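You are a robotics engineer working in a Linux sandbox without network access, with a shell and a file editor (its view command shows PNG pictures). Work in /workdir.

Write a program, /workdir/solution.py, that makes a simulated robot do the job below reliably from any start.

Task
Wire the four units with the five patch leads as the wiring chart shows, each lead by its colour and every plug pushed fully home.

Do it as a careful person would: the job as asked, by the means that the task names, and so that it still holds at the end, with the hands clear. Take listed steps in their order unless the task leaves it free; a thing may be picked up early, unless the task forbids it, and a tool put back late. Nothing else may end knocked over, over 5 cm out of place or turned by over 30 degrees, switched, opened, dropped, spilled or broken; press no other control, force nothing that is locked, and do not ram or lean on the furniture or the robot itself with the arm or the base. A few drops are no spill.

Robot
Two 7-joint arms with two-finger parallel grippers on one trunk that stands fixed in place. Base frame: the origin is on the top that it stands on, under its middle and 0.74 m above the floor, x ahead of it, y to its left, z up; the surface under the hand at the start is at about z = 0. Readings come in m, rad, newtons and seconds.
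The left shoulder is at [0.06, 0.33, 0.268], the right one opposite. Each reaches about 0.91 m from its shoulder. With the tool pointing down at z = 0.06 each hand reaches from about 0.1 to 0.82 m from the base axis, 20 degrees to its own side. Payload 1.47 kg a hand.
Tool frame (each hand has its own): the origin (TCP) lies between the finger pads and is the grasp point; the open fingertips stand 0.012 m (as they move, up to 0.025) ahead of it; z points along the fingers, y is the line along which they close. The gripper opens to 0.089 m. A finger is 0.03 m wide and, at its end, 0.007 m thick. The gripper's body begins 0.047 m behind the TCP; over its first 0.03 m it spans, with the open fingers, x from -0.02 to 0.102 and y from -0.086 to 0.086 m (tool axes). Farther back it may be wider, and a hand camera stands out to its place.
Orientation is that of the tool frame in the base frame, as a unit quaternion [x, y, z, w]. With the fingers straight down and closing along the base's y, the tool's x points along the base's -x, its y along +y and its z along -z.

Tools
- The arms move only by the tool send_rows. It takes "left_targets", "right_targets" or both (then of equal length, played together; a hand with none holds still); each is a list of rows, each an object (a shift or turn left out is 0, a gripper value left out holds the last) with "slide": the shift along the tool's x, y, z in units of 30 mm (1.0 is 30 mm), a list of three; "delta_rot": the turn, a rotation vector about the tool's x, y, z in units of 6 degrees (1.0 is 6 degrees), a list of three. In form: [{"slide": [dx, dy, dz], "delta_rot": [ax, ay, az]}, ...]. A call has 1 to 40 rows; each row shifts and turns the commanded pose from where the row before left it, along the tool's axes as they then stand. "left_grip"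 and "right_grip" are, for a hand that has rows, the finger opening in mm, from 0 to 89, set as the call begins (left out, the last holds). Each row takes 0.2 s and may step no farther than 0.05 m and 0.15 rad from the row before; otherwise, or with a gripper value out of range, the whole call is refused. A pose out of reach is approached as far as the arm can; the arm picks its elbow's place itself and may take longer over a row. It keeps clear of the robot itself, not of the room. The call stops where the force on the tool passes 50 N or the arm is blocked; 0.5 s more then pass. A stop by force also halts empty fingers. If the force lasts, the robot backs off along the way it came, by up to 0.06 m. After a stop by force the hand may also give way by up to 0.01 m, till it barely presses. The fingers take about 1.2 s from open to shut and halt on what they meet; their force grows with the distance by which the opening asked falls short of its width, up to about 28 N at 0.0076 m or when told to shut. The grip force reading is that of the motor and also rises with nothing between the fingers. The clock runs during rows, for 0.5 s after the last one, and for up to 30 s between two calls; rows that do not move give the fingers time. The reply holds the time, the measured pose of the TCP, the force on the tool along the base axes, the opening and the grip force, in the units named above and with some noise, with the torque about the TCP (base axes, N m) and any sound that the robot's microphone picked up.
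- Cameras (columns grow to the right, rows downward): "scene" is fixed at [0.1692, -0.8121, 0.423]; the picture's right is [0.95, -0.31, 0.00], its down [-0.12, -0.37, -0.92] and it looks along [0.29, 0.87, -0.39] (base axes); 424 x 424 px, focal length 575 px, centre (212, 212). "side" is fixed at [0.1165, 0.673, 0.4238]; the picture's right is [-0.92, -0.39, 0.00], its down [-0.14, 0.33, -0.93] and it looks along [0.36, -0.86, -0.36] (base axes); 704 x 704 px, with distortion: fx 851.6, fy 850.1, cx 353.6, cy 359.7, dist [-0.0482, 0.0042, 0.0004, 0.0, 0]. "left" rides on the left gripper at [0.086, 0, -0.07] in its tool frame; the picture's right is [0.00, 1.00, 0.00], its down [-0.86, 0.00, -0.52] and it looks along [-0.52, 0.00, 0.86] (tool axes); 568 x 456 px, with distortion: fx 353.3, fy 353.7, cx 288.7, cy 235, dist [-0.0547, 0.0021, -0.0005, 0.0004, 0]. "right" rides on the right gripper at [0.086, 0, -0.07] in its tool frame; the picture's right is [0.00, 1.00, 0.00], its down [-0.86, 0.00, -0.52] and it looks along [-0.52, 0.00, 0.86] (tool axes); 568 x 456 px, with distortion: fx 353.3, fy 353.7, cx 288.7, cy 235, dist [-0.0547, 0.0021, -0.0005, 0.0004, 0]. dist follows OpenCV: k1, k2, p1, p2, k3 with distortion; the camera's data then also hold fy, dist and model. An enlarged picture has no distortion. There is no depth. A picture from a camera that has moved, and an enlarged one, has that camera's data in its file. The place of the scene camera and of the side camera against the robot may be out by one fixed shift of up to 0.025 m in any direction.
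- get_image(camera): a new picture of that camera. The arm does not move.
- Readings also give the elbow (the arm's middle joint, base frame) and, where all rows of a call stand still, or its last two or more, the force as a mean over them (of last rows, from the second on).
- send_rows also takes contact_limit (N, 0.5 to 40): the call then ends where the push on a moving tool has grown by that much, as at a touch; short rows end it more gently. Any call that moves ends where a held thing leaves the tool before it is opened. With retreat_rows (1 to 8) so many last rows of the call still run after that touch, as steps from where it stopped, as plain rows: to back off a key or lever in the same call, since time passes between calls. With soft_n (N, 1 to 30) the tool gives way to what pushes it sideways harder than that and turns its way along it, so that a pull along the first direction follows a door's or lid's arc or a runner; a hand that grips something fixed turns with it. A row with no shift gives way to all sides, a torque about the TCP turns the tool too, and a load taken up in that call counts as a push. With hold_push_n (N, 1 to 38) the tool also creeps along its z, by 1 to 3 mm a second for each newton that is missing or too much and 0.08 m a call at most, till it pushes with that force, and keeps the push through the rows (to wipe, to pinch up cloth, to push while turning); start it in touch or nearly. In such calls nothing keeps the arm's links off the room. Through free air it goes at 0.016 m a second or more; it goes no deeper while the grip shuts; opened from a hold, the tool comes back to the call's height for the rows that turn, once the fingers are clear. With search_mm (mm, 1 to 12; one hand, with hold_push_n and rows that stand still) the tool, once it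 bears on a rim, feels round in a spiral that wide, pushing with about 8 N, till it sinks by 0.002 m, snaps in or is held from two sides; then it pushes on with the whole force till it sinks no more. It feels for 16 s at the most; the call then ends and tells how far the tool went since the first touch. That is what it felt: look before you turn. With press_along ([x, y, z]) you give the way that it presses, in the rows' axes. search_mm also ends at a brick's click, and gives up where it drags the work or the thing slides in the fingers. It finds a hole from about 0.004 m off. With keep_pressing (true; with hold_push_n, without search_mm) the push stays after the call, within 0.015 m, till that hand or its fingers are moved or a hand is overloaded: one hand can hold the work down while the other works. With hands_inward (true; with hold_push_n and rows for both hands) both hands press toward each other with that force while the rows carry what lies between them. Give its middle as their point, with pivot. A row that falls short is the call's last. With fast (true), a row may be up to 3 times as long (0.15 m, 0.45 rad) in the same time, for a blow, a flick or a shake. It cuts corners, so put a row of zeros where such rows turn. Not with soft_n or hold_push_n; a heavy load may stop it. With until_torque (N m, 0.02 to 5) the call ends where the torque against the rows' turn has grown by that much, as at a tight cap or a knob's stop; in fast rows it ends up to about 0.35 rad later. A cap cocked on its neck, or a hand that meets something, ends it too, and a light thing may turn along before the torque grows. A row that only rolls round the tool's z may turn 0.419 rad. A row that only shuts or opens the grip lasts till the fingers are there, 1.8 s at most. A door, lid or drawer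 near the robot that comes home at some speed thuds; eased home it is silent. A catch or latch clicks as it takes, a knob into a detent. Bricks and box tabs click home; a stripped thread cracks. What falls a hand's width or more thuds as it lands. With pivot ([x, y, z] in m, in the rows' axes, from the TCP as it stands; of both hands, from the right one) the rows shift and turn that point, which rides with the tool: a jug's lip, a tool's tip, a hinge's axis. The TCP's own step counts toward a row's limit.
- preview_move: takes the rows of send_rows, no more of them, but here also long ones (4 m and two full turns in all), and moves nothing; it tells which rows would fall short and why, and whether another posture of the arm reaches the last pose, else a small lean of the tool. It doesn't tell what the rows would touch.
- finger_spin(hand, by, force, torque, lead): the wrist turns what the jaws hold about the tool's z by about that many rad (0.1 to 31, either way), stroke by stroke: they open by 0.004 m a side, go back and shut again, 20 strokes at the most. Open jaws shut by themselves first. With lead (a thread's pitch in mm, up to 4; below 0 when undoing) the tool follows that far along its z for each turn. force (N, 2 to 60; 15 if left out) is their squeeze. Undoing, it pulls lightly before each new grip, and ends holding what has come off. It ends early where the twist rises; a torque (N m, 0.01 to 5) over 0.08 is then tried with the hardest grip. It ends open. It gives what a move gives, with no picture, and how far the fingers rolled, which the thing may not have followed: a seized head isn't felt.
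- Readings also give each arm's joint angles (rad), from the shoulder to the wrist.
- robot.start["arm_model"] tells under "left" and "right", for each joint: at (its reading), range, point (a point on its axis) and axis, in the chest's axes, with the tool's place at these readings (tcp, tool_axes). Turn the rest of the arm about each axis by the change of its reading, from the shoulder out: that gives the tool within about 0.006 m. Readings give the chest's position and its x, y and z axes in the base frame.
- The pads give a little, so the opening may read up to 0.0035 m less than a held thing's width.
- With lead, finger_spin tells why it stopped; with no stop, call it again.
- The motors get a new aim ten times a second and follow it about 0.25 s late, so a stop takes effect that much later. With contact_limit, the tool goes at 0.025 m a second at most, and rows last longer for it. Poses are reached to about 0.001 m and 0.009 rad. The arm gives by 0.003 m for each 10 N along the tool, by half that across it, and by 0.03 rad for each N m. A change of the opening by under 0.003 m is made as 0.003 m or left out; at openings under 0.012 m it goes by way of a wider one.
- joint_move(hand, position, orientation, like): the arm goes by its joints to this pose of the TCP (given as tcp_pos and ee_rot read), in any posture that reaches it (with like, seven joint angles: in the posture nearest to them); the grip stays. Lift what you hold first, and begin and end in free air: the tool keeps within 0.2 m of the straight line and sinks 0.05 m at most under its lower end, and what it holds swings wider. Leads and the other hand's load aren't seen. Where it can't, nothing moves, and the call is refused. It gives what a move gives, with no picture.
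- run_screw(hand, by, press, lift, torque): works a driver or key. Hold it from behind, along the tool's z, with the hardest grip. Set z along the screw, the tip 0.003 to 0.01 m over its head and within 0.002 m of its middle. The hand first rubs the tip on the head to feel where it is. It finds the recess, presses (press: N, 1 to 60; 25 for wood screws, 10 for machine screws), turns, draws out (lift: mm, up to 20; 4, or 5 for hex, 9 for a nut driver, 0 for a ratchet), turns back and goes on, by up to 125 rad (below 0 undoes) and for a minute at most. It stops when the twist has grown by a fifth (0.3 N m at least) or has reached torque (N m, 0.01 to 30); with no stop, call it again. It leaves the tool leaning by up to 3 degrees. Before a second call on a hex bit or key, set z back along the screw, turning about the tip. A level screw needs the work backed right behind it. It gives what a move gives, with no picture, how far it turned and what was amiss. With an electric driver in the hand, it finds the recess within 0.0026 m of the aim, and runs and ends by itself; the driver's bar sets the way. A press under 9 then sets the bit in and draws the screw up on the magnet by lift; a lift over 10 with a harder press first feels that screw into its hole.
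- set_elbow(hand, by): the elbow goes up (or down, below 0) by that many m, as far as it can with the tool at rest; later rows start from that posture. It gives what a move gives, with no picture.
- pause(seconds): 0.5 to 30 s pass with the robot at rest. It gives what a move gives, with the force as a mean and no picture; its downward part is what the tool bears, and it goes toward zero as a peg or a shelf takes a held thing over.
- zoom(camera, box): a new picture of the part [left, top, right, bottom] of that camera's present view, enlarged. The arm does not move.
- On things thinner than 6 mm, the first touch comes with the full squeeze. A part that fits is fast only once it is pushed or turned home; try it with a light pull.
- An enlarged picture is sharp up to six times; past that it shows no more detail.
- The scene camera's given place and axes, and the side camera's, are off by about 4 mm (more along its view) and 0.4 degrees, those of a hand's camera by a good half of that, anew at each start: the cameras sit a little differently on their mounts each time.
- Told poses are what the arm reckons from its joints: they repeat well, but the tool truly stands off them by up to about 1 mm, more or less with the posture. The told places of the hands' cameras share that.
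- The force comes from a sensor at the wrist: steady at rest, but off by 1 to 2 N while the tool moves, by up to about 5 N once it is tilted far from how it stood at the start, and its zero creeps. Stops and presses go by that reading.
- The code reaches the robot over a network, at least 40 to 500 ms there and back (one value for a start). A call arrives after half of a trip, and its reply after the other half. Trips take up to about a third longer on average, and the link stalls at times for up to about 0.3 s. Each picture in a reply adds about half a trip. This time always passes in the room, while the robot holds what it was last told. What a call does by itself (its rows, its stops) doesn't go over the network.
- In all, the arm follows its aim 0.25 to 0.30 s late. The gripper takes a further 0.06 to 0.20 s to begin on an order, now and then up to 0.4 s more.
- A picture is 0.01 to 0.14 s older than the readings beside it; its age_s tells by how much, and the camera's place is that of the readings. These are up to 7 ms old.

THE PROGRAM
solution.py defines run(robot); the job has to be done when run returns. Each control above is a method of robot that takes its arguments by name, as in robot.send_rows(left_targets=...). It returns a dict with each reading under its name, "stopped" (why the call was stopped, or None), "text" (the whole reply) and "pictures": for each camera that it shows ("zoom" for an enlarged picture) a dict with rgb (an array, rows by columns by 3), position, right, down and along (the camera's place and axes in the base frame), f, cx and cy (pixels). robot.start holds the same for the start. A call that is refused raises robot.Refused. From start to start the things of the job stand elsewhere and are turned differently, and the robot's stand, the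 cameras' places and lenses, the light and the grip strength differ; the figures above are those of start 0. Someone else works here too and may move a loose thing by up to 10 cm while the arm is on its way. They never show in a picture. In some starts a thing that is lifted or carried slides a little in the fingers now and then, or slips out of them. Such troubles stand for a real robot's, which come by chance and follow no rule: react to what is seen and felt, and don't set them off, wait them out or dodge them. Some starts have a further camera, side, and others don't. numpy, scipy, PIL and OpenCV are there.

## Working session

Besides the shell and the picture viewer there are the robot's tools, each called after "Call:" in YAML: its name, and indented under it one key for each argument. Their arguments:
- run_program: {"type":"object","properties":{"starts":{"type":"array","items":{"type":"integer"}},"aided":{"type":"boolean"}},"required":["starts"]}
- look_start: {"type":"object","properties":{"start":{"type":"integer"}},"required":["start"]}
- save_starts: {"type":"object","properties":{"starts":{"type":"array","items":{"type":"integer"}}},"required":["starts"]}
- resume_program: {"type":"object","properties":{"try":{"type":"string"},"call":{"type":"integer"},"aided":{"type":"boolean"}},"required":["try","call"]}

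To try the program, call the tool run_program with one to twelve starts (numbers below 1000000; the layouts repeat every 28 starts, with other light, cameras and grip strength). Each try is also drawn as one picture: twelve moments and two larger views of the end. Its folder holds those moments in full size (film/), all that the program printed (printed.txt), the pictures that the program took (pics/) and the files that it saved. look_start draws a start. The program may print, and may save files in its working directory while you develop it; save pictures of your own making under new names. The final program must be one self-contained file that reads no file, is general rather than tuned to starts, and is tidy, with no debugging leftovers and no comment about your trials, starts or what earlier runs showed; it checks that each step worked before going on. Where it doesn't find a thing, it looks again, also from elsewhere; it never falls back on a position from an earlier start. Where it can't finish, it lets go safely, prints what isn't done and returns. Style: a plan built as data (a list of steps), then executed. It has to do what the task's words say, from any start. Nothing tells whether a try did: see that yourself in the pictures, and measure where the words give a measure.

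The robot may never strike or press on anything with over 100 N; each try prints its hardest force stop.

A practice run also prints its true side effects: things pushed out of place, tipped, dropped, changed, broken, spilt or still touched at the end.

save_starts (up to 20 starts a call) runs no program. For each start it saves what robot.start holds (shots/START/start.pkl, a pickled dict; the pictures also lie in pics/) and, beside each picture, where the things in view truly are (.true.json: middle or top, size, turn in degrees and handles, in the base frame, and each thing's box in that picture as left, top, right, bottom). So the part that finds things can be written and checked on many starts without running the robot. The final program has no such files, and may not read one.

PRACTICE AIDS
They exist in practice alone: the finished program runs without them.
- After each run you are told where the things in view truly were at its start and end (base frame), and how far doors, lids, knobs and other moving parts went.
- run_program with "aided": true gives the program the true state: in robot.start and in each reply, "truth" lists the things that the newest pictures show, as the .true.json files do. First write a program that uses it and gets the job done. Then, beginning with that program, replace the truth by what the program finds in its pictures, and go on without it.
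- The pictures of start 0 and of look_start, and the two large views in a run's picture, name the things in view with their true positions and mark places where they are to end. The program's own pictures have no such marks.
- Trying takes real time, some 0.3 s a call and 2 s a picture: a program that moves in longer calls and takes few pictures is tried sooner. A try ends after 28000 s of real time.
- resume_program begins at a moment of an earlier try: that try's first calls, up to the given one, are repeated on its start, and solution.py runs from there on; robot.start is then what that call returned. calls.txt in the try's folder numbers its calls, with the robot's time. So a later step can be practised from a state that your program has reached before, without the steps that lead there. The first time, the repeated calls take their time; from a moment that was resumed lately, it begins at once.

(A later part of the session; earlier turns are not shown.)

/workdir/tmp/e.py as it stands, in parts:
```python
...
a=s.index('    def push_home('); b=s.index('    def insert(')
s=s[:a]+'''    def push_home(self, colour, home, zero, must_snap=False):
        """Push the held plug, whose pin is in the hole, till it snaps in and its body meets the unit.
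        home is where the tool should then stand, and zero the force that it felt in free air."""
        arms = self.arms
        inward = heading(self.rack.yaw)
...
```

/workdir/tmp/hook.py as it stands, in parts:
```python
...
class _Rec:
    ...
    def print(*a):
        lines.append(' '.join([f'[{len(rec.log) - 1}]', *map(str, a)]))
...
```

View /workdir/tmp/a.png

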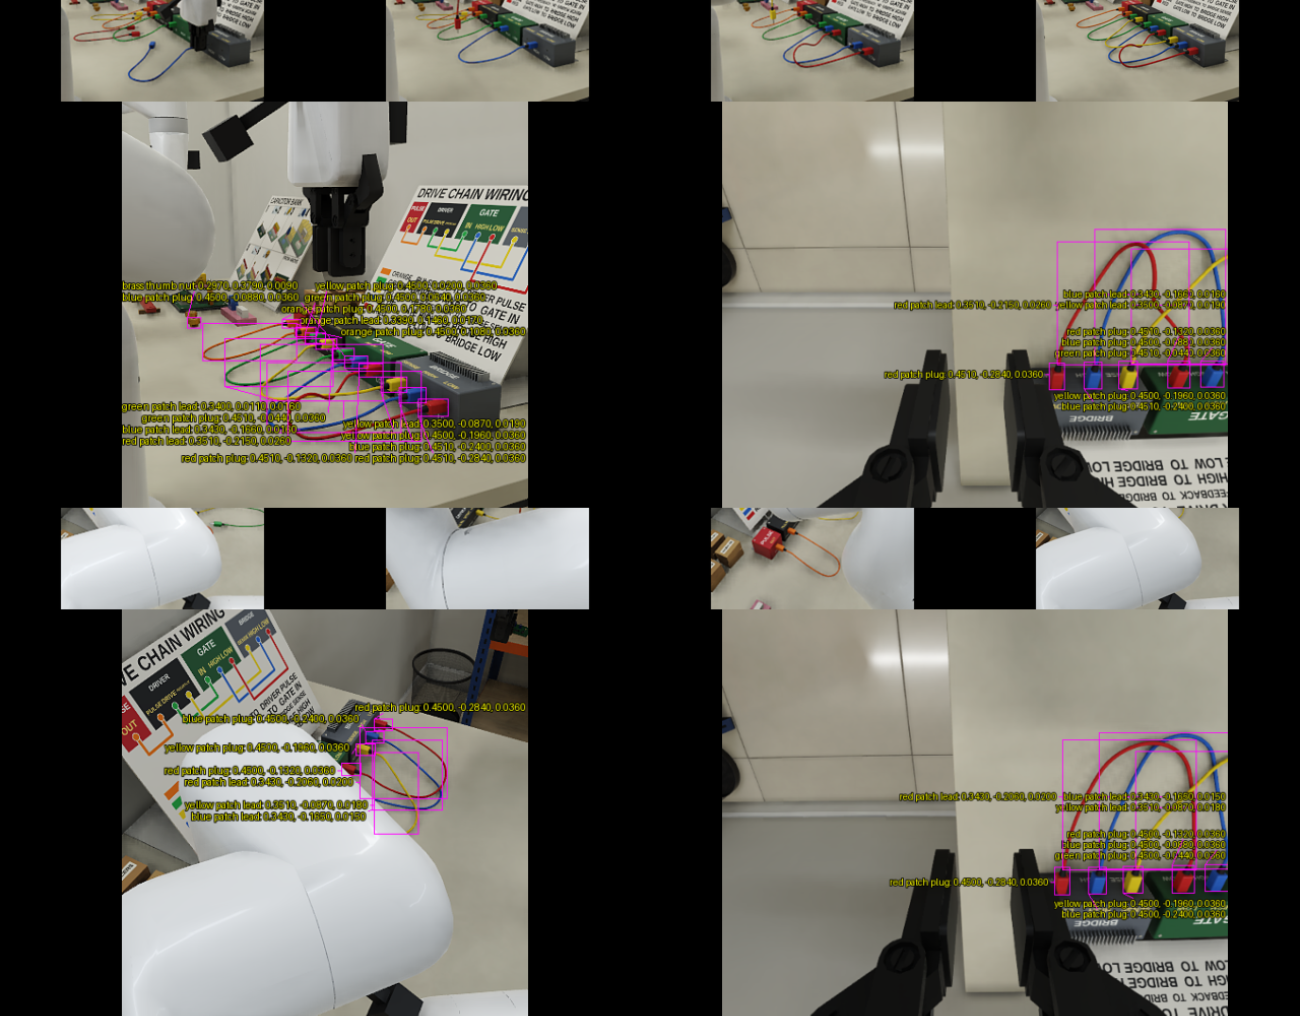

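Call:
run_program:
  starts: [388,389,390,391,395,423,393,394,398,399,402,451]

```text
start 388: the program ran to its end; ended at 1467 s after 622 calls; force stops 0; side effects: none; picture: runs/038_start388/film.png
truly, at the start (base frame, m): orange patch lead middle [0.3, 0.073, 0.003]; orange patch plug middle [0.418, 0.091, 0.007], turned -97.0 degrees; orange patch plug middle [0.409, 0.026, 0.007], turned -97.0 degrees; green patch lead middle [0.222, -0.236, 0.003]; green patch plug middle [0.308, -0.155, 0.007], turned -61.0 degrees; green patch plug middle [0.34, -0.213, 0.007], turned -63.0 degrees; yellow patch lead middle [0.281, 0.166, 0.003]; yellow patch plug middle [0.374, 0.24, 0.007], turned -68.0 degrees; yellow patch plug middle [0.399, 0.179, 0.007], turned -68.0 degrees; blue patch lead middle [0.27, -0.319, 0.003]; blue patch plug middle [0.385, -0.283, 0.007], turned -89.0 degrees; blue patch plug middle [0.384, -0.349, 0.007], turned -90.0 degrees; red patch lead middle [0.213, -0.032, 0.003]; red patch plug middle [0.324, 0.012, 0.007], turned -84.0 degrees; red patch plug middle [0.33, -0.054, 0.007], turned -84.0 degrees; small parts carton middle [0.575, 0.258, 0.045], turned -88.0 degrees
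truly, at the end (base frame, m): orange patch lead middle [0.339, 0.145, 0.016]; orange patch plug middle [0.45, 0.178, 0.036], turned -90.0 degrees; orange patch plug middle [0.45, 0.108, 0.036], turned -90.0 degrees; green patch lead middle [0.34, 0.007, 0.016]; green patch plug middle [0.45, 0.064, 0.036], turned -90.0 degrees; green patch plug middle [0.45, -0.044, 0.036], turned -90.0 degrees; yellow patch lead middle [0.351, -0.088, 0.018]; yellow patch plug middle [0.45, 0.02, 0.036], turned -90.0 degrees; yellow patch plug middle [0.451, -0.196, 0.036], turned -90.0 degrees; blue patch lead middle [0.343, -0.176, 0.021]; blue patch plug middle [0.45, -0.088, 0.036], turned -89.0 degrees; blue patch plug middle [0.451, -0.24, 0.036], turned -90.0 degrees; red patch lead middle [0.342, -0.204, 0.019]; red patch plug middle [0.45, -0.132, 0.036], turned -90.0 degrees; red patch plug middle [0.45, -0.284, 0.036], turned -90.0 degrees; brass thumb nut middle [0.297, 0.379, 0.009], turned -90.0 degrees
read_chart: the chart cannot be read
plug_in: the red plug is no longer where it was seen
plug_in: the red plug is no longer where it was seen
plug_in: the red plug is no longer where it was seen
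plug_in: the fingers shut to 2.4 mm at the yellow plug
plug_in: the lead caught on something

start 389: the program ran to its end; ended at 947 s after 338 calls; force stops 0; side effects: none; picture: runs/038_start389/film.png
truly, at the start (base frame, m): orange patch lead middle [0.31, 0.014, 0.003]; orange patch plug middle [0.427, 0.032, 0.007], turned -97.0 degrees; orange patch plug middle [0.419, -0.034, 0.007], turned -97.0 degrees; green patch lead middle [0.26, -0.232, 0.003]; green patch plug middle [0.356, -0.172, 0.007], turned -76.0 degrees; green patch plug middle [0.385, -0.236, 0.007], turned -81.0 degrees; yellow patch lead middle [0.388, 0.25, 0.003]; yellow patch plug middle [0.51, 0.237, 0.007], turned -119.0 degrees; yellow patch plug middle [0.478, 0.179, 0.007], turned -119.0 degrees; blue patch lead middle [0.294, -0.367, 0.003]; blue patch plug middle [0.385, -0.29, 0.007], turned -66.0 degrees; blue patch plug middle [0.412, -0.35, 0.007], turned -66.0 degrees; red patch lead middle [0.265, -0.138, 0.003]; red patch plug middle [0.35, -0.051, 0.007], turned -59.0 degrees; red patch plug middle [0.377, -0.111, 0.007], turned -63.0 degrees; small parts carton middle [0.575, 0.208, 0.045], turned -88.0 degrees
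truly, at the end (base frame, m): orange patch lead middle [0.339, 0.097, 0.016]; orange patch plug middle [0.45, 0.128, 0.036], turned -90.0 degrees; orange patch plug middle [0.45, 0.058, 0.036], turned -90.0 degrees; green patch lead middle [0.341, -0.041, 0.015]; green patch plug middle [0.45, 0.014, 0.036], turned -90.0 degrees; green patch plug middle [0.45, -0.094, 0.036], turned -90.0 degrees; yellow patch lead middle [0.352, -0.146, 0.02]; yellow patch plug middle [0.45, -0.03, 0.036], turned -90.0 degrees; yellow patch plug middle [0.45, -0.246, 0.036], turned -90.0 degrees; blue patch lead middle [0.343, -0.217, 0.015]; blue patch plug middle [0.45, -0.138, 0.036], turned -90.0 degrees; blue patch plug middle [0.45, -0.29, 0.036], turned -90.0 degrees; red patch lead middle [0.343, -0.258, 0.018]; red patch plug middle [0.45, -0.182, 0.036], turned -90.0 degrees; red patch plug middle [0.45, -0.334, 0.036], turned -90.0 degrees; brass thumb nut middle [0.305, 0.395, 0.009], turned -90.0 degrees

start 390: the program ran to its end; ended at 873 s after 347 calls; force stops 0; side effects: none; picture: runs/038_start390/film.png
truly, at the start (base frame, m): orange patch lead middle [0.299, 0.049, 0.003]; orange patch plug middle [0.405, 0.089, 0.007], turned -77.0 degrees; orange patch plug middle [0.419, 0.025, 0.007], turned -78.0 degrees; green patch lead middle [0.261, -0.121, 0.003]; green patch plug middle [0.38, -0.118, 0.007], turned -104.0 degrees; green patch plug middle [0.362, -0.182, 0.007], turned -105.0 degrees; yellow patch lead middle [0.319, 0.167, 0.003]; yellow patch plug middle [0.411, 0.242, 0.007], turned -67.0 degrees; yellow patch plug middle [0.437, 0.182, 0.007], turned -67.0 degrees; blue patch lead middle [0.265, -0.259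, 0.003]; blue patch plug middle [0.379, -0.225, 0.007], turned -90.0 degrees; blue patch plug middle [0.379, -0.291, 0.007], turned -90.0 degrees; red patch lead middle [0.25, -0.051, 0.004]; red patch plug middle [0.344, 0.01, 0.007], turned -71.0 degrees; red patch plug middle [0.363, -0.016, 0.007], turned -61.0 degrees; small parts carton middle [0.575, 0.258, 0.045], turned -88.0 degrees
truly, at the end (base frame, m): orange patch lead middle [0.341, 0.16, 0.017]; orange patch plug middle [0.45, 0.178, 0.036], turned -90.0 degrees; orange patch plug middle [0.45, 0.108, 0.036], turned -90.0 degrees; green patch lead middle [0.341, 0.007, 0.015]; green patch plug middle [0.45, 0.064, 0.036], turned -90.0 degrees; green patch plug middle [0.45, -0.044, 0.036], turned -90.0 degrees; yellow patch lead middle [0.35, -0.088, 0.018]; yellow patch plug middle [0.45, 0.02, 0.036], turned -90.0 degrees; yellow patch plug middle [0.451, -0.196, 0.036], turned -90.0 degrees; blue patch lead middle [0.343, -0.165, 0.016]; blue patch plug middle [0.451, -0.088, 0.036], turned -90.0 degrees; blue patch plug middle [0.451, -0.24, 0.036], turned -90.0 degrees; red patch lead middle [0.343, -0.205, 0.016]; red patch plug middle [0.451, -0.132, 0.036], turned -90.0 degrees; red patch plug middle [0.451, -0.284, 0.036], turned -90.0 degrees; brass thumb nut middle [0.297, 0.379, 0.009], turned -90.0 degrees
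plug_in: the yellow plug has shifted too far in the fingers

start 391: the program ran to its end; ended at 864 s after 325 calls; force stops 0; side effects: none; picture: runs/038_start391/film.png
truly, at the start (base frame, m): orange patch lead middle [0.287, 0.076, 0.003]; orange patch plug middle [0.404, 0.098, 0.007], turned -96.0 degrees; orange patch plug middle [0.397, 0.032, 0.007], turned -96.0 degrees; green patch lead middle [0.305, -0.235, 0.003]; green patch plug middle [0.386, -0.149, 0.007], turned -59.0 degrees; green patch plug middle [0.42, -0.206, 0.007], turned -59.0 degrees; yellow patch lead middle [0.379, 0.314, 0.003]; yellow patch plug middle [0.503, 0.302, 0.007], turned -128.0 degrees; yellow patch plug middle [0.463, 0.25, 0.007], turned -128.0 degrees; blue patch lead middle [0.263, -0.357, 0.003]; blue patch plug middle [0.362, -0.291, 0.007], turned -73.0 degrees; blue patch plug middle [0.382, -0.354, 0.007], turned -73.0 degrees; red patch lead middle [0.264, -0.029, 0.003]; red patch plug middle [0.38, -0.002, 0.007], turned -93.0 degrees; red patch plug middle [0.377, -0.068, 0.007], turned -93.0 degrees; wiring chart middle [0.643, -0.037, 0.148], turned -91.0 degrees
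truly, at the end (base frame, m): orange patch lead middle [0.339, 0.148, 0.016]; orange patch plug middle [0.45, 0.178, 0.036], turned -90.0 degrees; orange patch plug middle [0.45, 0.108, 0.036], turned -90.0 degrees; green patch lead middle [0.34, 0.007, 0.015]; green patch plug middle [0.45, 0.064, 0.036], turned -90.0 degrees; green patch plug middle [0.45, -0.044, 0.036], turned -90.0 degrees; yellow patch lead middle [0.354, -0.1, 0.019]; yellow patch plug middle [0.45, 0.02, 0.036], turned -90.0 degrees; yellow patch plug middle [0.451, -0.196, 0.036], turned -90.0 degrees; blue patch lead middle [0.343, -0.166, 0.018]; blue patch plug middle [0.451, -0.088, 0.036], turned -90.0 degrees; blue patch plug middle [0.451, -0.24, 0.036], turned -90.0 degrees; red patch lead middle [0.343, -0.206, 0.015]; red patch plug middle [0.45, -0.132, 0.036], turned -90.0 degrees; red patch plug middle [0.451, -0.284, 0.036], turned -90.0 degrees; brass thumb nut middle [0.297, 0.379, 0.009], turned -90.0 degrees

start 395: the program ran to its end; ended at 924 s after 355 calls; force stops 0; side effects: none; picture: runs/038_start395/film.png
truly, at the start (base frame, m): orange patch lead middle [0.269, 0.113, 0.004]; orange patch plug middle [0.387, 0.089, 0.007], turned -117.0 degrees; orange patch plug middle [0.354, 0.032, 0.007], turned -118.0 degrees; green patch lead middle [0.241, -0.146, 0.008]; green patch plug middle [0.343, -0.17, 0.008], turned -120.0 degrees; green patch plug middle [0.353, -0.19, 0.007], turned -100.0 degrees; yellow patch lead middle [0.26, 0.167, 0.004]; yellow patch plug middle [0.374, 0.204, 0.007], turned -89.0 degrees; yellow patch plug middle [0.375, 0.138, 0.007], turned -88.0 degrees; blue patch lead middle [0.145, -0.189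, 0.004]; blue patch plug middle [0.255, -0.133, 0.007], turned -78.0 degrees; blue patch plug middle [0.262, -0.224, 0.007], turned -92.0 degrees; red patch lead middle [0.246, -0.083, 0.003]; red patch plug middle [0.345, -0.018, 0.007], turned -72.0 degrees; red patch plug middle [0.365, -0.08, 0.007], turned -74.0 degrees; wiring chart middle [0.647, -0.05, 0.148], turned -90.0 degrees
truly, at the end (base frame, m): orange patch lead middle [0.352, 0.121, 0.016]; orange patch plug middle [0.45, 0.108, 0.036], turned -90.0 degrees; orange patch plug middle [0.45, 0.178, 0.036], turned -90.0 degrees; green patch lead middle [0.34, 0.01, 0.016]; green patch plug middle [0.45, 0.064, 0.036], turned -90.0 degrees; green patch plug middle [0.45, -0.044, 0.036], turned -90.0 degrees; yellow patch lead middle [0.358, -0.093, 0.028]; yellow patch plug middle [0.45, 0.02, 0.036], turned 90.0 degrees; yellow patch plug middle [0.451, -0.196, 0.036], turned -86.0 degrees; blue patch lead middle [0.343, -0.164, 0.016]; blue patch plug middle [0.45, -0.088, 0.036], turned -90.0 degrees; blue patch plug middle [0.45, -0.24, 0.036], turned -90.0 degrees; red patch lead middle [0.343, -0.209, 0.018]; red patch plug middle [0.45, -0.132, 0.036], turned -90.0 degrees; red patch plug middle [0.45, -0.284, 0.036], turned -90.0 degrees; brass thumb nut middle [0.297, 0.379, 0.009], turned -90.0 degrees

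start 423: the program ran to its end; ended at 1532 s after 564 calls; force stops 0; side effects: none; picture: runs/038_start423/film.png
truly, at the start (base frame, m): orange patch lead middle [0.269, 0.114, 0.004]; orange patch plug middle [0.387, 0.089, 0.007], turned -117.0 degrees; orange patch plug middle [0.354, 0.032, 0.007], turned -118.0 degrees; green patch lead middle [0.241, -0.146, 0.008]; green patch plug middle [0.343, -0.17, 0.008], turned -120.0 degrees; green patch plug middle [0.353, -0.19, 0.007], turned -100.0 degrees; yellow patch lead middle [0.26, 0.167, 0.004]; yellow patch plug middle [0.373, 0.205, 0.007], turned -89.0 degrees; yellow patch plug middle [0.374, 0.138, 0.007], turned -88.0 degrees; blue patch lead middle [0.145, -0.189, 0.004]; blue patch plug middle [0.255, -0.133, 0.007], turned -78.0 degrees; blue patch plug middle [0.262, -0.224, 0.007], turned -92.0 degrees; red patch lead middle [0.246, -0.083, 0.003]; red patch plug middle [0.345, -0.018, 0.007], turned -72.0 degrees; red patch plug middle [0.365, -0.08, 0.007], turned -74.0 degrees; small parts carton middle [0.575, 0.258, 0.045], turned -88.0 degrees
truly, at the end (base frame, m): orange patch lead middle [0.349, 0.147, 0.014]; orange patch plug middle [0.45, 0.108, 0.036], turned -90.0 degrees; orange patch plug middle [0.45, 0.178, 0.036], turned -90.0 degrees; green patch lead middle [0.343, 0.018, 0.013]; green patch plug middle [0.45, 0.064, 0.036], turned -90.0 degrees; green patch plug middle [0.45, -0.044, 0.036], turned -90.0 degrees; yellow patch lead middle [0.35, -0.086, 0.024]; yellow patch plug middle [0.45, -0.196, 0.036], turned 89.0 degrees; yellow patch plug middle [0.45, 0.02, 0.036], turned 90.0 degrees; blue patch lead middle [0.343,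 -0.167, 0.02]; blue patch plug middle [0.45, -0.088, 0.036], turned -90.0 degrees; blue patch plug middle [0.45, -0.24, 0.036], turned -90.0 degrees; red patch lead middle [0.344, -0.209, 0.015]; red patch plug middle [0.45, -0.132, 0.036], turned -90.0 degrees; red patch plug middle [0.451, -0.284, 0.036], turned -90.0 degrees; brass thumb nut middle [0.297, 0.379, 0.009], turned -90.0 degrees
plug_in: the green plug lies oddly in the fingers
plug_in: the green plug has shifted too far in the fingers
plug_in: the green plug is not seen in the fingers
plug_in: the green plug has shifted too far in the fingers
plug_in: the lead caught on something
plug_in: the lead caught on something
plug_in: the lead caught on something
plug_in: the fingers do not get to the blue plug: stopped in row 23 (right hand): the force on the tool changed by as much as was asked; the commanded pose now lies on the row's line, as far along as the tool got
plug_in: the blue plug is not seen in the fingers

start 393: the program ran to its end; ended at 764 s after 310 calls; force stops 0; side effects: none; picture: runs/038_start393/film.png
truly, at the start (base frame, m): orange patch lead middle [0.303, 0.066, 0.003]; orange patch plug middle [0.414, 0.109, 0.007], turned -85.0 degrees; orange patch plug middle [0.42, 0.044, 0.007], turned -84.0 degrees; green patch lead middle [0.306, -0.158, 0.004]; green patch plug middle [0.419, -0.122, 0.007], turned -89.0 degrees; green patch plug middle [0.42, -0.188, 0.007], turned -89.0 degrees; yellow patch lead middle [0.389, 0.222, 0.005]; yellow patch plug middle [0.476, 0.288, 0.007], turned -57.0 degrees; yellow patch plug middle [0.512, 0.233, 0.007], turned -57.0 degrees; blue patch lead middle [0.211, -0.178, 0.003]; blue patch plug middle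 [0.329, -0.165, 0.007], turned -100.0 degrees; blue patch plug middle [0.318, -0.23, 0.007], turned -100.0 degrees; red patch lead middle [0.226, 0.055, 0.004]; red patch plug middle [0.35, 0.048, 0.007], turned -105.0 degrees; red patch plug middle [0.319, -0.007, 0.007], turned -104.0 degrees; wiring chart middle [0.645, -0.016, 0.148], turned -92.0 degrees
truly, at the end (base frame, m): orange patch lead middle [0.339, 0.147, 0.016]; orange patch plug middle [0.45, 0.178, 0.036], turned -90.0 degrees; orange patch plug middle [0.45, 0.108, 0.036], turned -90.0 degrees; green patch lead middle [0.34, 0.007, 0.016]; green patch plug middle [0.45, 0.064, 0.036], turned -90.0 degrees; green patch plug middle [0.451, -0.044, 0.036], turned -90.0 degrees; yellow patch lead middle [0.352, -0.076, 0.022]; yellow patch plug middle [0.45, 0.02, 0.036], turned -90.0 degrees; yellow patch plug middle [0.451, -0.196, 0.036], turned -90.0 degrees; blue patch lead middle [0.343, -0.165, 0.016]; blue patch plug middle [0.451, -0.088, 0.036], turned -90.0 degrees; blue patch plug middle [0.451, -0.24, 0.036], turned -90.0 degrees; red patch lead middle [0.343, -0.207, 0.017]; red patch plug middle [0.451, -0.132, 0.036], turned -90.0 degrees; red patch plug middle [0.451, -0.284, 0.036], turned -90.0 degrees; brass thumb nut middle [0.297, 0.379, 0.009], turned -90.0 degrees

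start 394: the program ran to its end; ended at 882 s after 330 calls; force stops 0; side effects: none; picture: runs/038_start394/film.png
truly, at the start (base frame, m): orange patch lead middle [0.27, 0.086, 0.003]; orange patch plug middle [0.388, 0.104, 0.007], turned -97.0 degrees; orange patch plug middle [0.379, 0.038, 0.007], turned -97.0 degrees; green patch lead middle [0.257, -0.233, 0.003]; green patch plug middle [0.347, -0.154, 0.007], turned -66.0 degrees; green patch plug middle [0.374, -0.214, 0.007], turned -67.0 degrees; yellow patch lead middle [0.376, 0.305, 0.003]; yellow patch plug middle [0.498, 0.302, 0.007], turned -113.0 degrees; yellow patch plug middle [0.472, 0.242, 0.007], turned -113.0 degrees; blue patch lead middle [0.292, -0.288, 0.005]; blue patch plug middle [0.41, -0.293, 0.007], turned -108.0 degrees; blue patch plug middle [0.391, -0.356, 0.007], turned -108.0 degrees; red patch lead middle [0.319, -0.164, 0.004]; red patch plug middle [0.419, -0.099, 0.007], turned -73.0 degrees; red patch plug middle [0.437, -0.162, 0.007], turned -73.0 degrees; small parts carton middle [0.575, 0.258, 0.045], turned -88.0 degrees
truly, at the end (base frame, m): orange patch lead middle [0.339, 0.147, 0.016]; orange patch plug middle [0.45, 0.178, 0.036], turned -90.0 degrees; orange patch plug middle [0.45, 0.108, 0.036], turned -90.0 degrees; green patch lead middle [0.341, 0.006, 0.015]; green patch plug middle [0.45, 0.064, 0.036], turned -90.0 degrees; green patch plug middle [0.45, -0.044, 0.036], turned -90.0 degrees; yellow patch lead middle [0.352, -0.091, 0.017]; yellow patch plug middle [0.45, 0.02, 0.036], turned -90.0 degrees; yellow patch plug middle [0.451, -0.196, 0.036], turned -90.0 degrees; blue patch lead middle [0.343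, -0.166, 0.018]; blue patch plug middle [0.45, -0.088, 0.036], turned -90.0 degrees; blue patch plug middle [0.45, -0.24, 0.036], turned -90.0 degrees; red patch lead middle [0.343, -0.207, 0.016]; red patch plug middle [0.45, -0.132, 0.036], turned -90.0 degrees; red patch plug middle [0.451, -0.284, 0.036], turned -90.0 degrees; brass thumb nut middle [0.297, 0.379, 0.009], turned -90.0 degrees

start 398: the program ran to its end; ended at 804 s after 348 calls; force stops 0; side effects: none; picture: runs/038_start398/film.png
truly, at the start (base frame, m): orange patch lead middle [0.262, 0.104, 0.003]; orange patch plug middle [0.38, 0.117, 0.007], turned -100.0 degrees; orange patch plug middle [0.368, 0.052, 0.007], turned -100.0 degrees; green patch lead middle [0.152, -0.107, 0.004]; green patch plug middle [0.263, -0.06, 0.007], turned -84.0 degrees; green patch plug middle [0.27, -0.141, 0.007], turned -90.0 degrees; yellow patch lead middle [0.268, 0.262, 0.003]; yellow patch plug middle [0.383, 0.292, 0.007], turned -92.0 degrees; yellow patch plug middle [0.381, 0.226, 0.007], turned -92.0 degrees; blue patch lead middle [0.267, -0.333, 0.003]; blue patch plug middle [0.361, -0.26, 0.007], turned -68.0 degrees; blue patch plug middle [0.385, -0.321, 0.007], turned -68.0 degrees; red patch lead middle [0.254, -0.144, 0.003]; red patch plug middle [0.339, -0.061, 0.007], turned -64.0 degrees; red patch plug middle [0.37, -0.12, 0.007], turned -62.0 degrees; wiring chart middle [0.595, -0.043, 0.148], turned -89.0 degrees
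truly, at the end (base frame, m): orange patch lead middle [0.289, 0.148, 0.016]; orange patch plug middle [0.4, 0.178, 0.036], turned -90.0 degrees; orange patch plug middle [0.4, 0.108, 0.036], turned -90.0 degrees; green patch lead middle [0.29, 0.008, 0.016]; green patch plug middle [0.4, 0.064, 0.036], turned -90.0 degrees; green patch plug middle [0.4, -0.044, 0.036], turned -90.0 degrees; yellow patch lead middle [0.301, -0.088, 0.018]; yellow patch plug middle [0.4, 0.02, 0.036], turned -90.0 degrees; yellow patch plug middle [0.401, -0.196, 0.036], turned -90.0 degrees; blue patch lead middle [0.293, -0.166, 0.017]; blue patch plug middle [0.401, -0.088, 0.036], turned -90.0 degrees; blue patch plug middle [0.401, -0.24, 0.036], turned -90.0 degrees; red patch lead middle [0.293, -0.208, 0.016]; red patch plug middle [0.401, -0.132, 0.036], turned -90.0 degrees; red patch plug middle [0.401, -0.284, 0.036], turned -90.0 degrees; brass thumb nut middle [0.247, 0.379, 0.009], turned -90.0 degrees

start 399: the program ran to its end; ended at 875 s after 352 calls; force stops 0; side effects: none; picture: runs/038_start399/film.png
truly, at the start (base frame, m): orange patch lead middle [0.3, 0.092, 0.004]; orange patch plug middle [0.417, 0.115, 0.007], turned -100.0 degrees; orange patch plug middle [0.405, 0.05, 0.007], turned -100.0 degrees; green patch lead middle [0.22, -0.155, 0.003]; green patch plug middle [0.337, -0.136, 0.007], turned -97.0 degrees; green patch plug middle [0.329, -0.202, 0.007], turned -97.0 degrees; yellow patch lead middle [0.295, 0.229, 0.003]; yellow patch plug middle [0.414, 0.233, 0.007], turned -104.0 degrees; yellow patch plug middle [0.398, 0.169, 0.007], turned -104.0 degrees; blue patch lead middle [0.251, -0.285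, 0.003]; blue patch plug middle [0.369, -0.272, 0.007], turned -100.0 degrees; blue patch plug middle [0.358, -0.337, 0.007], turned -100.0 degrees; red patch lead middle [0.225, 0.092, 0.003]; red patch plug middle [0.34, 0.063, 0.007], turned -120.0 degrees; red patch plug middle [0.307, 0.006, 0.007], turned -120.0 degrees; wiring chart middle [0.647, -0.05, 0.148], turned -90.0 degrees
truly, at the end (base frame, m): orange patch lead middle [0.343, 0.13, 0.016]; orange patch plug middle [0.45, 0.178, 0.036], turned -90.0 degrees; orange patch plug middle [0.45, 0.108, 0.036], turned -90.0 degrees; green patch lead middle [0.341, 0.015, 0.014]; green patch plug middle [0.45, 0.064, 0.036], turned -90.0 degrees; green patch plug middle [0.45, -0.044, 0.036], turned -90.0 degrees; yellow patch lead middle [0.35, -0.086, 0.019]; yellow patch plug middle [0.45, 0.02, 0.036], turned -90.0 degrees; yellow patch plug middle [0.451, -0.196, 0.036], turned -90.0 degrees; blue patch lead middle [0.342, -0.166, 0.018]; blue patch plug middle [0.451, -0.088, 0.036], turned -90.0 degrees; blue patch plug middle [0.45, -0.24, 0.036], turned -90.0 degrees; red patch lead middle [0.343, -0.207, 0.015]; red patch plug middle [0.45, -0.132, 0.036], turned -90.0 degrees; red patch plug middle [0.451, -0.284, 0.036], turned -90.0 degrees; brass thumb nut middle [0.297, 0.379, 0.009], turned -90.0 degrees

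start 402: the program ran to its end; ended at 839 s after 325 calls; force stops 0; side effects: none; picture: runs/038_start402/film.png
truly, at the start (base frame, m): orange patch lead middle [0.308, 0.107, 0.006]; orange patch plug middle [0.429, 0.108, 0.007], turned -113.0 degrees; orange patch plug middle [0.403, 0.047, 0.007], turned -112.0 degrees; green patch lead middle [0.225, -0.166, 0.003]; green patch plug middle [0.343, -0.153, 0.007], turned -100.0 degrees; green patch plug middle [0.332, -0.218, 0.007], turned -100.0 degrees; yellow patch lead middle [0.221, 0.052, 0.004]; yellow patch plug middle [0.307, 0.135, 0.007], turned -63.0 degrees; yellow patch plug middle [0.338, 0.076, 0.007], turned -63.0 degrees; blue patch lead middle [0.322, -0.269, 0.003]; blue patch plug middle [0.412, -0.187, 0.007], turned -69.0 degrees; blue patch plug middle [0.435, -0.249, 0.007], turned -69.0 degrees; red patch lead middle [0.254, 0.009, 0.004]; red patch plug middle [0.37, -0.019, 0.007], turned -118.0 degrees; red patch plug middle [0.338, -0.076, 0.007], turned -121.0 degrees; small parts carton middle [0.575, 0.258, 0.045], turned -88.0 degrees
truly, at the end (base frame, m): orange patch lead middle [0.35, 0.142, 0.02]; orange patch plug middle [0.45, 0.108, 0.036], turned -90.0 degrees; orange patch plug middle [0.45, 0.178, 0.036], turned -90.0 degrees; green patch lead middle [0.341, 0.009, 0.014]; green patch plug middle [0.45, 0.064, 0.036], turned -90.0 degrees; green patch plug middle [0.45, -0.044, 0.036], turned -90.0 degrees; yellow patch lead middle [0.351, -0.087, 0.018]; yellow patch plug middle [0.45, 0.02, 0.036], turned -90.0 degrees; yellow patch plug middle [0.45, -0.196, 0.036], turned -90.0 degrees; blue patch lead middle [0.343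, -0.169, 0.017]; blue patch plug middle [0.451, -0.088, 0.036], turned -90.0 degrees; blue patch plug middle [0.451, -0.24, 0.036], turned -90.0 degrees; red patch lead middle [0.343, -0.206, 0.016]; red patch plug middle [0.451, -0.132, 0.036], turned -90.0 degrees; red patch plug middle [0.451, -0.284, 0.036], turned -90.0 degrees; brass thumb nut middle [0.297, 0.379, 0.009], turned -90.0 degrees

start 451: the program ran to its end; ended at 1212 s after 404 calls; force stops 0; side effects: none; picture: runs/038_start451/film.png
truly, at the start (base frame, m): orange patch lead middle [0.269, 0.113, 0.004]; orange patch plug middle [0.387, 0.089, 0.007], turned -117.0 degrees; orange patch plug middle [0.354, 0.032, 0.007], turned -118.0 degrees; green patch lead middle [0.241, -0.146, 0.008]; green patch plug middle [0.343, -0.17, 0.008], turned -120.0 degrees; green patch plug middle [0.353, -0.19, 0.007], turned -100.0 degrees; yellow patch lead middle [0.26, 0.167, 0.004]; yellow patch plug middle [0.374, 0.204, 0.007], turned -89.0 degrees; yellow patch plug middle [0.375, 0.138, 0.007], turned -88.0 degrees; blue patch lead middle [0.145, -0.189, 0.004]; blue patch plug middle [0.255, -0.133, 0.007], turned -78.0 degrees; blue patch plug middle [0.262, -0.224, 0.007], turned -92.0 degrees; red patch lead middle [0.246, -0.083, 0.003]; red patch plug middle [0.345, -0.018, 0.007], turned -72.0 degrees; red patch plug middle [0.365, -0.08, 0.007], turned -74.0 degrees; wiring chart middle [0.647, -0.05, 0.148], turned -90.0 degrees
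truly, at the end (base frame, m): orange patch lead middle [0.338, 0.146, 0.018]; orange patch plug middle [0.45, 0.178, 0.036], turned -90.0 degrees; orange patch plug middle [0.45, 0.108, 0.036], turned -90.0 degrees; green patch lead middle [0.341, 0.008, 0.013]; green patch plug middle [0.45, 0.064, 0.036], turned -90.0 degrees; green patch plug middle [0.45, -0.044, 0.036], turned -90.0 degrees; yellow patch lead middle [0.371, -0.09, 0.022]; yellow patch plug middle [0.45, 0.02, 0.036], turned 90.0 degrees; yellow patch plug middle [0.45, -0.196, 0.036], turned 90.0 degrees; blue patch lead middle [0.343, -0.167, 0.018]; blue patch plug middle [0.45, -0.088, 0.036], turned -90.0 degrees; blue patch plug middle [0.45, -0.24, 0.036], turned -90.0 degrees; red patch lead middle [0.343, -0.209, 0.015]; red patch plug middle [0.45, -0.132, 0.036], turned -90.0 degrees; red patch plug middle [0.45, -0.284, 0.036], turned -90.0 degrees; white bleeder resistor middle [0.402, 0.368, 0.02], turned -90.0 degrees
plug_in: the orange plug has shifted too far in the fingers
plug_in: the green plug lies oddly in the fingers
```

```bash
cd /workdir; ls runs/038_start388/pics | head -50 | tr '\n' ' '; ls runs/038_start388/pics | wc -l; cat runs/038_start388/printed.txt | head; grep -n -E "get_image|zoom" runs/038_start388/calls.txt | awk '{printf "%s ", $1}' | cut -c1-1500; sed -n '/^def chart_colours/,/^def /p;/^class View/,/^def /p' src/*.py
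```

```text
000_left.json 000_left.png 000_right.json 000_right.png 000_scene.json 000_scene.png 000_side.json 000_side.png 005_right.json 005_right.png 007_right.json 007_right.png 014_left.json 014_left.png 017_left.json 017_left.png 019_left.json 019_left.png 022_left.json 022_left.png 026_right.json 026_right.png 028_right.json 028_right.png 030_right.json 030_right.png 033_right.json 033_right.png 040_left.json 040_left.png 044_right.json 044_right.png 046_right.json 046_right.png 049_right.json 049_right.png 051_right.json 051_right.png 055_left.json 055_left.png 058_left.json 058_left.png 060_left.json 060_left.png 063_left.json 063_left.png 067_right.json 067_right.png 070_right.json 070_right.png 396
read_chart: the chart cannot be read
plug_in: the red plug is no longer where it was seen
plug_in: the red plug is no longer where it was seen
plug_in: the red plug is no longer where it was seen
plug_in: the fingers shut to 2.4 mm at the yellow plug
plug_in: the lead caught on something
4:4 6:6 11:11 13:13 15:15 17:17 20:20 22:22 24:24 26:26 31:31 34:34 36:36 38:38 40:40 43:43 45:45 47:47 49:49 52:52 54:54 57:57 59:59 61:61 66:66 69:69 78:78 80:80 82:82 84:84 89:89 100:100 103:103 105:105 107:107 109:109 112:112 114:114 116:116 118:118 121:121 123:123 125:125 127:127 129:129 131:131 134:134 136:136 138:138 140:140 143:143 145:145 147:147 149:149 151:151 153:153 156:156 158:158 160:160 162:162 165:165 167:167 169:169 171:171 173:173 175:175 177:177 179:179 182:182 184:184 186:186 188:188 191:191 193:193 195:195 197:197 199:199 201:201 203:203 205:205 208:208 210:210 212:212 214:214 217:217 219:219 221:221 223:223 225:225 227:227 229:229 234:234 237:237 247:247 260:260 263:263 265:265 267:267 272:272 285:285 288:288 290:290 292:292 297:297 300:300 313:313 315:315 317:317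 319:319 322:322 324:324 326:326 329:329 331:331 333:333 336:336 338:338 344:344 349:349 351:351 353:353 358:358 361:361 373:373 375:375 377:377 379:379 384:384 396:396 398:398 400:400 402:402 404:404 406:406 411:411 414:414 426:426 428:428 430:430 432:432 438:438 440:440 442:442 447:447 459:459 473:473 475:475 477:477 479:479 481:481 483:483 493:493 495:495 497:497 499:499 502:502 504:504 506:506 508:508 511:511 513:513 515:515 517:517 519:519 524:524 527:527 538:538 541:541 543:543 545:545 550:550 561:561 563:563 565:565 567:567 569:569 572:572 574:574 577:577 579:579 581:581 583:583 585:585 599:599 601:601 603:603 605:605 607:607 609:609 611:611 614:614 616:616 618:618 620:620 
class View:
    """A picture from a hand's camera, balanced on the table's colour, with a label for each pixel."""

    def __init__(self, picture, tcp, mount, white=None):
        u, _, vt = np.linalg.svd(np.array([picture[axis] for axis in ("right", "down", "along")], float))
        self.R = u @ vt
        self.tool = Pose(np.array(tcp, float), self.R.T @ CAMERA_AXES)
        self.p = self.tool.apply(mount)
        self.f = np.array([picture["f"], picture.get("fy", picture["f"])], float)
        self.centre = np.array([picture["cx"], picture["cy"]], float)
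        self.dist = np.array(picture.get("dist", np.zeros(5)), float)
        self.white = table_colour(picture["rgb"]) if white is None else white
        self.rgb = cv2.GaussianBlur((picture["rgb"] / self.white).astype(np.float32), (0, 0), 0.6)
        hue, saturation, self.value = cv2.split(cv2.cvtColor(self.rgb, cv2.COLOR_RGB2HSV))
        self.paleness = self.rgb.min(2)
        hue = (hue + 60) % 360 - 60
        vivid = (saturation > 0.42) & (self.value * saturation > 0.17)
        self.labels = np.where(self.value < 0.42, DARK, PLAIN).astype(np.int8)
        for index, (low, high) in enumerate(HUES.values()):
            self.labels[vivid & (hue > low) & (hue < high)] = index

    def project(self, points):
        local = (np.asarray(points) - self.p) @ self.R.T
        xy = np.clip(local[..., :2] / np.maximum(local[..., 2:], 1e-3), -1.5, 1.5)
        x, y = xy[..., 0], xy[..., 1]
        k1, k2, p1, p2, k3 = self.dist
        r2 = x * x + y * y
        radial = 1 + r2 * (k1 + r2 * (k2 + r2 * k3))
        bent = np.stack([x * radial + 2 * p1 * x * y + p2 * (r2 + 2 * x * x),
                         y * radial + p1 * (r2 + 2 * y * y) + 2 * p2 * x * y], -1)
        return bent * self.f + self.centre

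    def back_project(self, pixels, z):
        """The points at this height that these pixels show."""
        matrix = np.array([[self.f[0], 0, self.centre[0]], [0, self.f[1], self.centre[1]], [0, 0, 1]])
        xy = cv2.undistortPoints(np.asarray(pixels, float).reshape(-1, 1, 2), matrix, self.dist)[:, 0]
        rays = np.c_[xy, np.ones(len(xy))] @ self.R
        return self.p + rays * (z - self.p[2]) / np.minimum(rays[:, 2:], -1e-3)

    def scale(self, point):
        """Pixels per metre at that point."""
        return self.f[0] / max((point - self.p) @ self.R[2], 0.01)

    def label_of(self, pixels):
        u, v = np.rint(pixels[..., 0]).astype(int), np.rint(pixels[..., 1]).astype(int)
        height, width = self.labels.shape
        inside = (u >= 0) & (u < width) & (v >= 0) & (v < height)
        return np.where(inside, self.labels[np.clip(v, 0, height - 1), np.clip(u, 0, width - 1)], HIDDEN)

    def label_at(self, points):
        return self.label_of(self.project(points))

    def mask(self, colour):
        """The pixels of this colour, without the thin fringes where two other colours meet."""
        return cv2.morphologyEx((self.labels == COLOURS.index(colour)).astype(np.uint8), cv2.MORPH_OPEN, disc(1))

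    def without(self, pixels):
        view = copy.copy(self)
        view.labels = np.where(pixels, HIDDEN, self.labels).astype(np.int8)
        return view

    def only(self, colour):
        """This view without what the other leads cover."""
        others = cv2.dilate(sum(self.mask(other) for other in COLOURS if other != colour), disc(1))
        return self.without((others > 0) & (self.labels != COLOURS.index(colour)))

    def hull(self, points):
        return cv2.convexHull(self.project(points).astype(np.float32))

    def covered(self, points):
        """The pixels that the convex solid with these corners covers."""
        corners = np.rint(self.hull(points)).astype(np.int32)
        return cv2.fillConvexPoly(np.zeros(self.labels.shape, np.uint8), corners, 1) > 0

    def hide(self, points):
        self.labels[self.covered(points)] = HIDDEN

    def hide_fingers(self, opening):
        tip = SHUT_TIP if opening < 0.06 else OPEN_TIP + 2 * MM
        across = (-FINGER_HALF - MM, FINGER_HALF + MM)
        for side in (-1, 1):
            pad = grid(across, side * (opening / 2 + np.array([-MM, 15 * MM])), (tip + MM, tip - 42 * MM))
            link = grid(across, side * (opening / 2 + np.array([0, 55 * MM])), [tip - 70 * MM])
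            self.hide(self.tool.apply(pad))
            self.hide(self.tool.apply(np.vstack([pad[1::2], link])))


def share(views, points, labels, unseen=0.0):
def chart_colours(view):
    """The colours of the lines that leave the chart's terminals, from left to right; none if in doubt."""
    votes = Counter()
    for row in view.labels[:, ::-1]:
        runs = [(label, len(list(run))) for label, run in itertools.groupby(row)]
        lines = tuple(COLOURS[label] for label, length in runs if 0 <= label < DARK and length <= 9)
        if sorted(lines) == sorted(COLOURS * 2):
            votes[lines] += 1
    if not votes or max(votes.values()) < max(4, 0.7 * votes.total()):
        return ()
    return votes.most_common(1)[0][0]


# ---------------------------------------------------------------- plugs and cords

ON_BODY = grid((-10, -5, 0, 5, 10), (-4.5, 0, 4.5), [2]) * MM
ON_BOOT = grid((-16.5, -19, -21), (-1.5, 1.5), [0.5]) * MM
ON_CORD = grid((-27, -31), [0], [-0.5]) * MM
BESIDE = np.vstack([grid((-9, 0, 9), (-13.5, 13.5), [0]), grid([20], (-4, 4), [0]), grid([-21], (-8, 8), [0])]) * MM
AROUND = grid(np.arange(-120, 61, 2), np.arange(-50, 51, 2), [0]) * MM
HEIGHTS = np.arange(-10, 51, 2.5) * MM
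LYING = np.array([4 * MM, 4 * MM, 0.7 * MM, 5 * DEG, 4 * DEG, 12 * DEG])
SEATED = np.array([4 * MM, 1 * MM, 0.3 * MM, 5 * DEG, 0.5 * DEG, 0.5 * DEG])


def outline(view, pose, shape, count):
```

```bash
cd /workdir; ls runs/038_start388/pics | grep png | sed -n 14,46p | tr '\n' ' '; cat > tmp/pf.py <<'E'
# pf.py run_start cols size idx...
import sys,cv2,glob,numpy as np
d=f'/workdir/runs/{sys.argv[1].replace("_","_start")}/pics'; cols=int(sys.argv[2]); size=int(sys.argv[3]); ims=[]
fs=sorted(glob.glob(d+'/*.png'))
for k in sys.argv[4:]:
    f=min(fs,key=lambda f:abs(int(f.split('/')[-1][:3])-int(k)))
    im=cv2.imread(f); im=cv2.resize(im,None,fx=size/max(im.shape[:2]),fy=size/max(im.shape[:2]),interpolation=cv2.INTER_AREA)[::-1,::-1]
    im=np.ascontiguousarray(im[:int(size*456/568)]); cv2.putText(im,f.split('/')[-1][:-4],(5,20),0,0.6,(255,0,255),2); ims.append(im)
H=max(i.shape[0] for i in ims); W=max(i.shape[1] for i in ims)
M=np.zeros(((len(ims)+cols-1)//cols*H,cols*W,3),np.uint8)
for k,i in enumerate(ims): M[k//cols*H:k//cols*H+i.shape[0],k%cols*W:k%cols*W+i.shape[1]]=i
cv2.imwrite('/workdir/tmp/a.png',M)
E
python3 tmp/pf.py 038_388 3 480 33 40 46 112 114 116 118 120 122
```

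```text
033_right.png 040_left.png 044_right.png 046_right.png 049_right.png 051_right.png 055_left.png 058_left.png 060_left.png 063_left.png 067_right.png 070_right.png 074_left.png 076_left.png 079_left.png 087_left.png 092_zoom.png 102_left.png 104_left.png 107_left.png 109_left.png 116_zoom.png 128_left.png 132_right.png 134_right.png 136_right.png 138_right.png 142_left.png 144_left.png 146_left.png 148_left.png 152_right.png 154_right.png 
```

View /workdir/tmp/a.png

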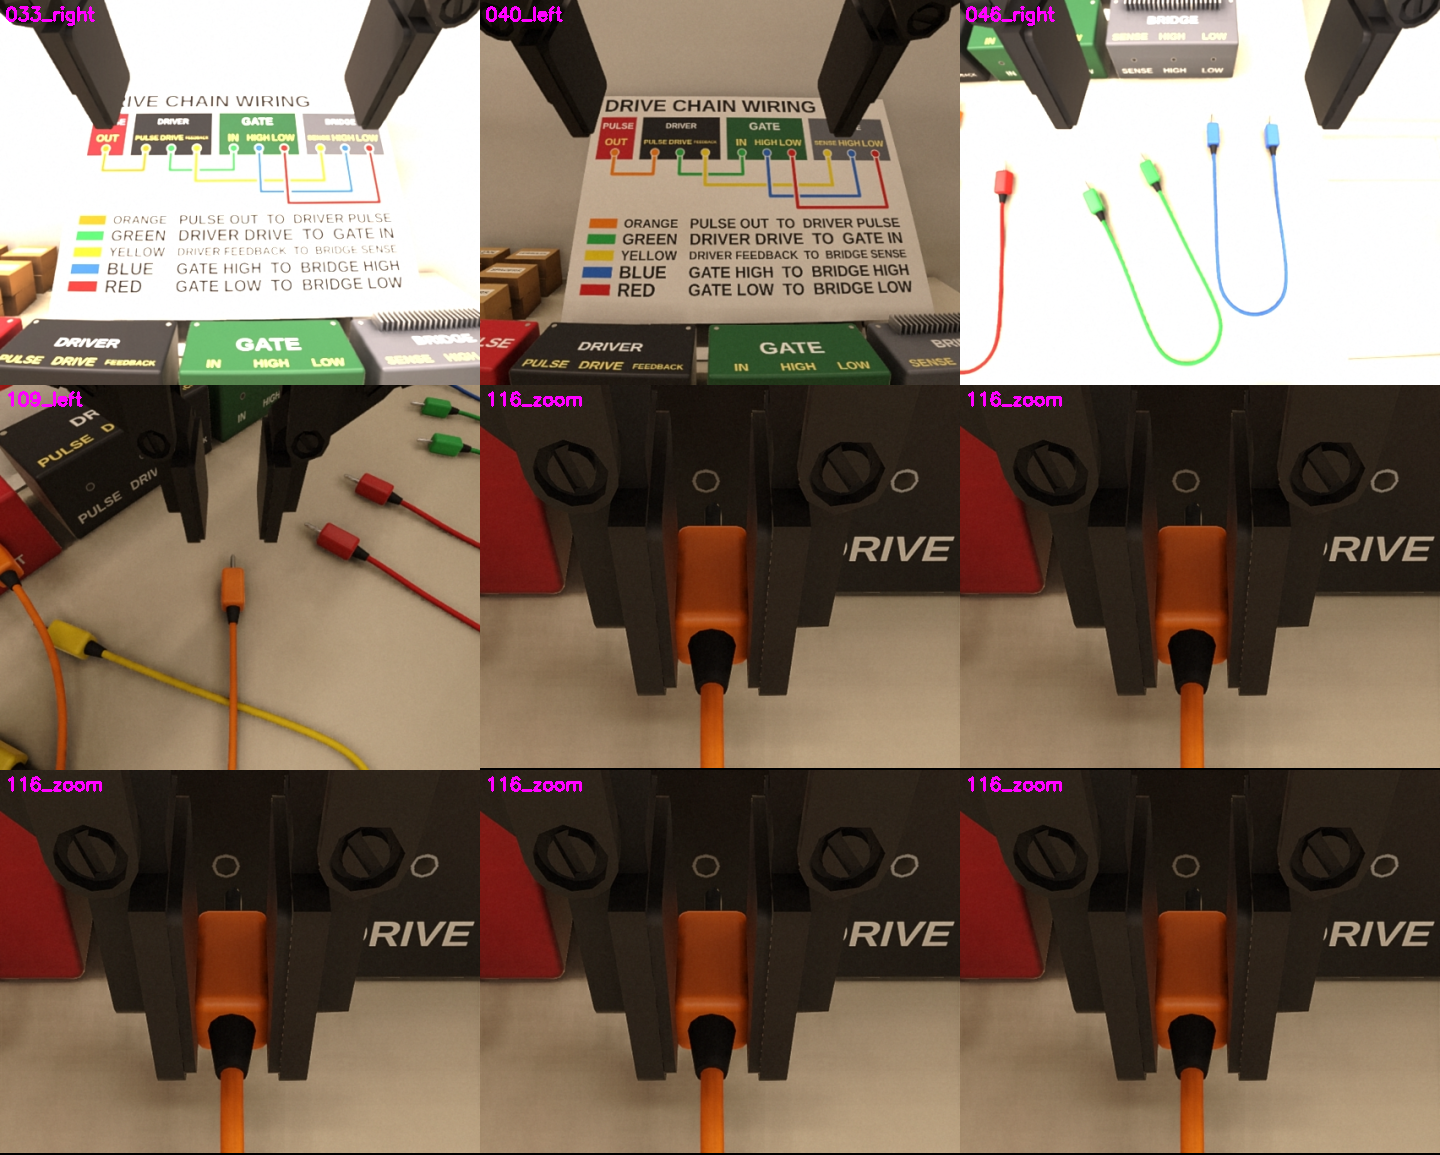

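```bash
cd /workdir; sed -n '/^def table_colour/,/^class /p' src/10_vision.py; cat > tmp/expo.py <<'E'
import cv2,glob,numpy as np,re
seen={}
for d in sorted(glob.glob('/workdir/runs/0*_start*'))+sorted(glob.glob('/workdir/shots/*')):
    s=int(re.findall(r'\d+',d)[-1])
    for hand in ('left','right'):
        fs=[f for f in sorted(glob.glob(f'{d}/pics/*_{hand}.png')) if not f.split('/')[-1].startswith('000')]
        if len(fs)<12 or (s,hand) in seen: continue
        f0=glob.glob(f'{d}/pics/000_{hand}.png')
        v=[np.percentile(cv2.imread(f)[::4,::4].reshape(-1,3),65,axis=0)[::-1] for f in fs[6:12]]
        seen[s,hand]=(np.median(v,0), cv2.imread(f0[0]).mean() if f0 else -1)
rows=sorted(seen.items(),key=lambda kv:-kv[1][0].max())
print(len(rows)); 
for k,(v,m) in rows[:14]+rows[-4:]: print(k,v.round(),round(m))
print(np.percentile([v.max() for k,(v,m) in rows],[0,5,25,50,75,90,95,99]))
E
python3 tmp/expo.py; python3 - <<'E'
import cv2,numpy as np
ims=[cv2.imread(f'/workdir/runs/038_start388/pics/000_{h}.png') for h in('left','right')]
cv2.imwrite('/workdir/tmp/a.png',np.hstack(ims))
E
```

```text
def table_colour(rgb):
    pixels = rgb.reshape(-1, 3)[::7].astype(np.float32)
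    high, low = pixels.max(1), pixels.min(1)
    pale = (high - low < 0.36 * high) & (high > 0.5 * np.percentile(high, 95))
    return np.median(pixels[pale] if pale.any() else pixels, axis=0) + 1e-3


def sample(image, pixels):
    if image.ndim == 3:
        return np.stack([sample(image[..., channel], pixels) for channel in range(3)], -1)
    return map_coordinates(image, [pixels[..., 1], pixels[..., 0]], order=1, mode="nearest")


def disc(radius):
    return cv2.getStructuringElement(cv2.MORPH_ELLIPSE, (2 * radius + 1,) * 2)


class View:
296
(388, 'right') [255. 255. 255.] 218
(173, 'right') [200. 186. 162.] 149
(223, 'left') [200. 178. 152.] 130
(366, 'right') [196. 175. 144.] 118
(387, 'left') [196. 184. 158.] 151
(399, 'left') [195. 176. 147.] 142
(225, 'left') [194. 176. 145.] 129
(101, 'right') [193. 184. 156.] 145
(96, 'right') [192. 178. 152.] 149
(395, 'left') [190. 188. 171.] 148
(398, 'left') [190. 180. 162.] 146
(22, 'left') [190. 187. 172.] 125
(232, 'left') [189. 176. 154.] 139
(366, 'left') [189. 178. 154.] 134
(196, 'right') [129. 122. 106.] 89
(144, 'left') [128. 119.  98.] 92
(181, 'left') [124. 116.  96.] 93
(230, 'right') [102.  94.  75.] 75
[102.    135.375 147.375 159.    171.    180.25  186.25  196.175]
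```

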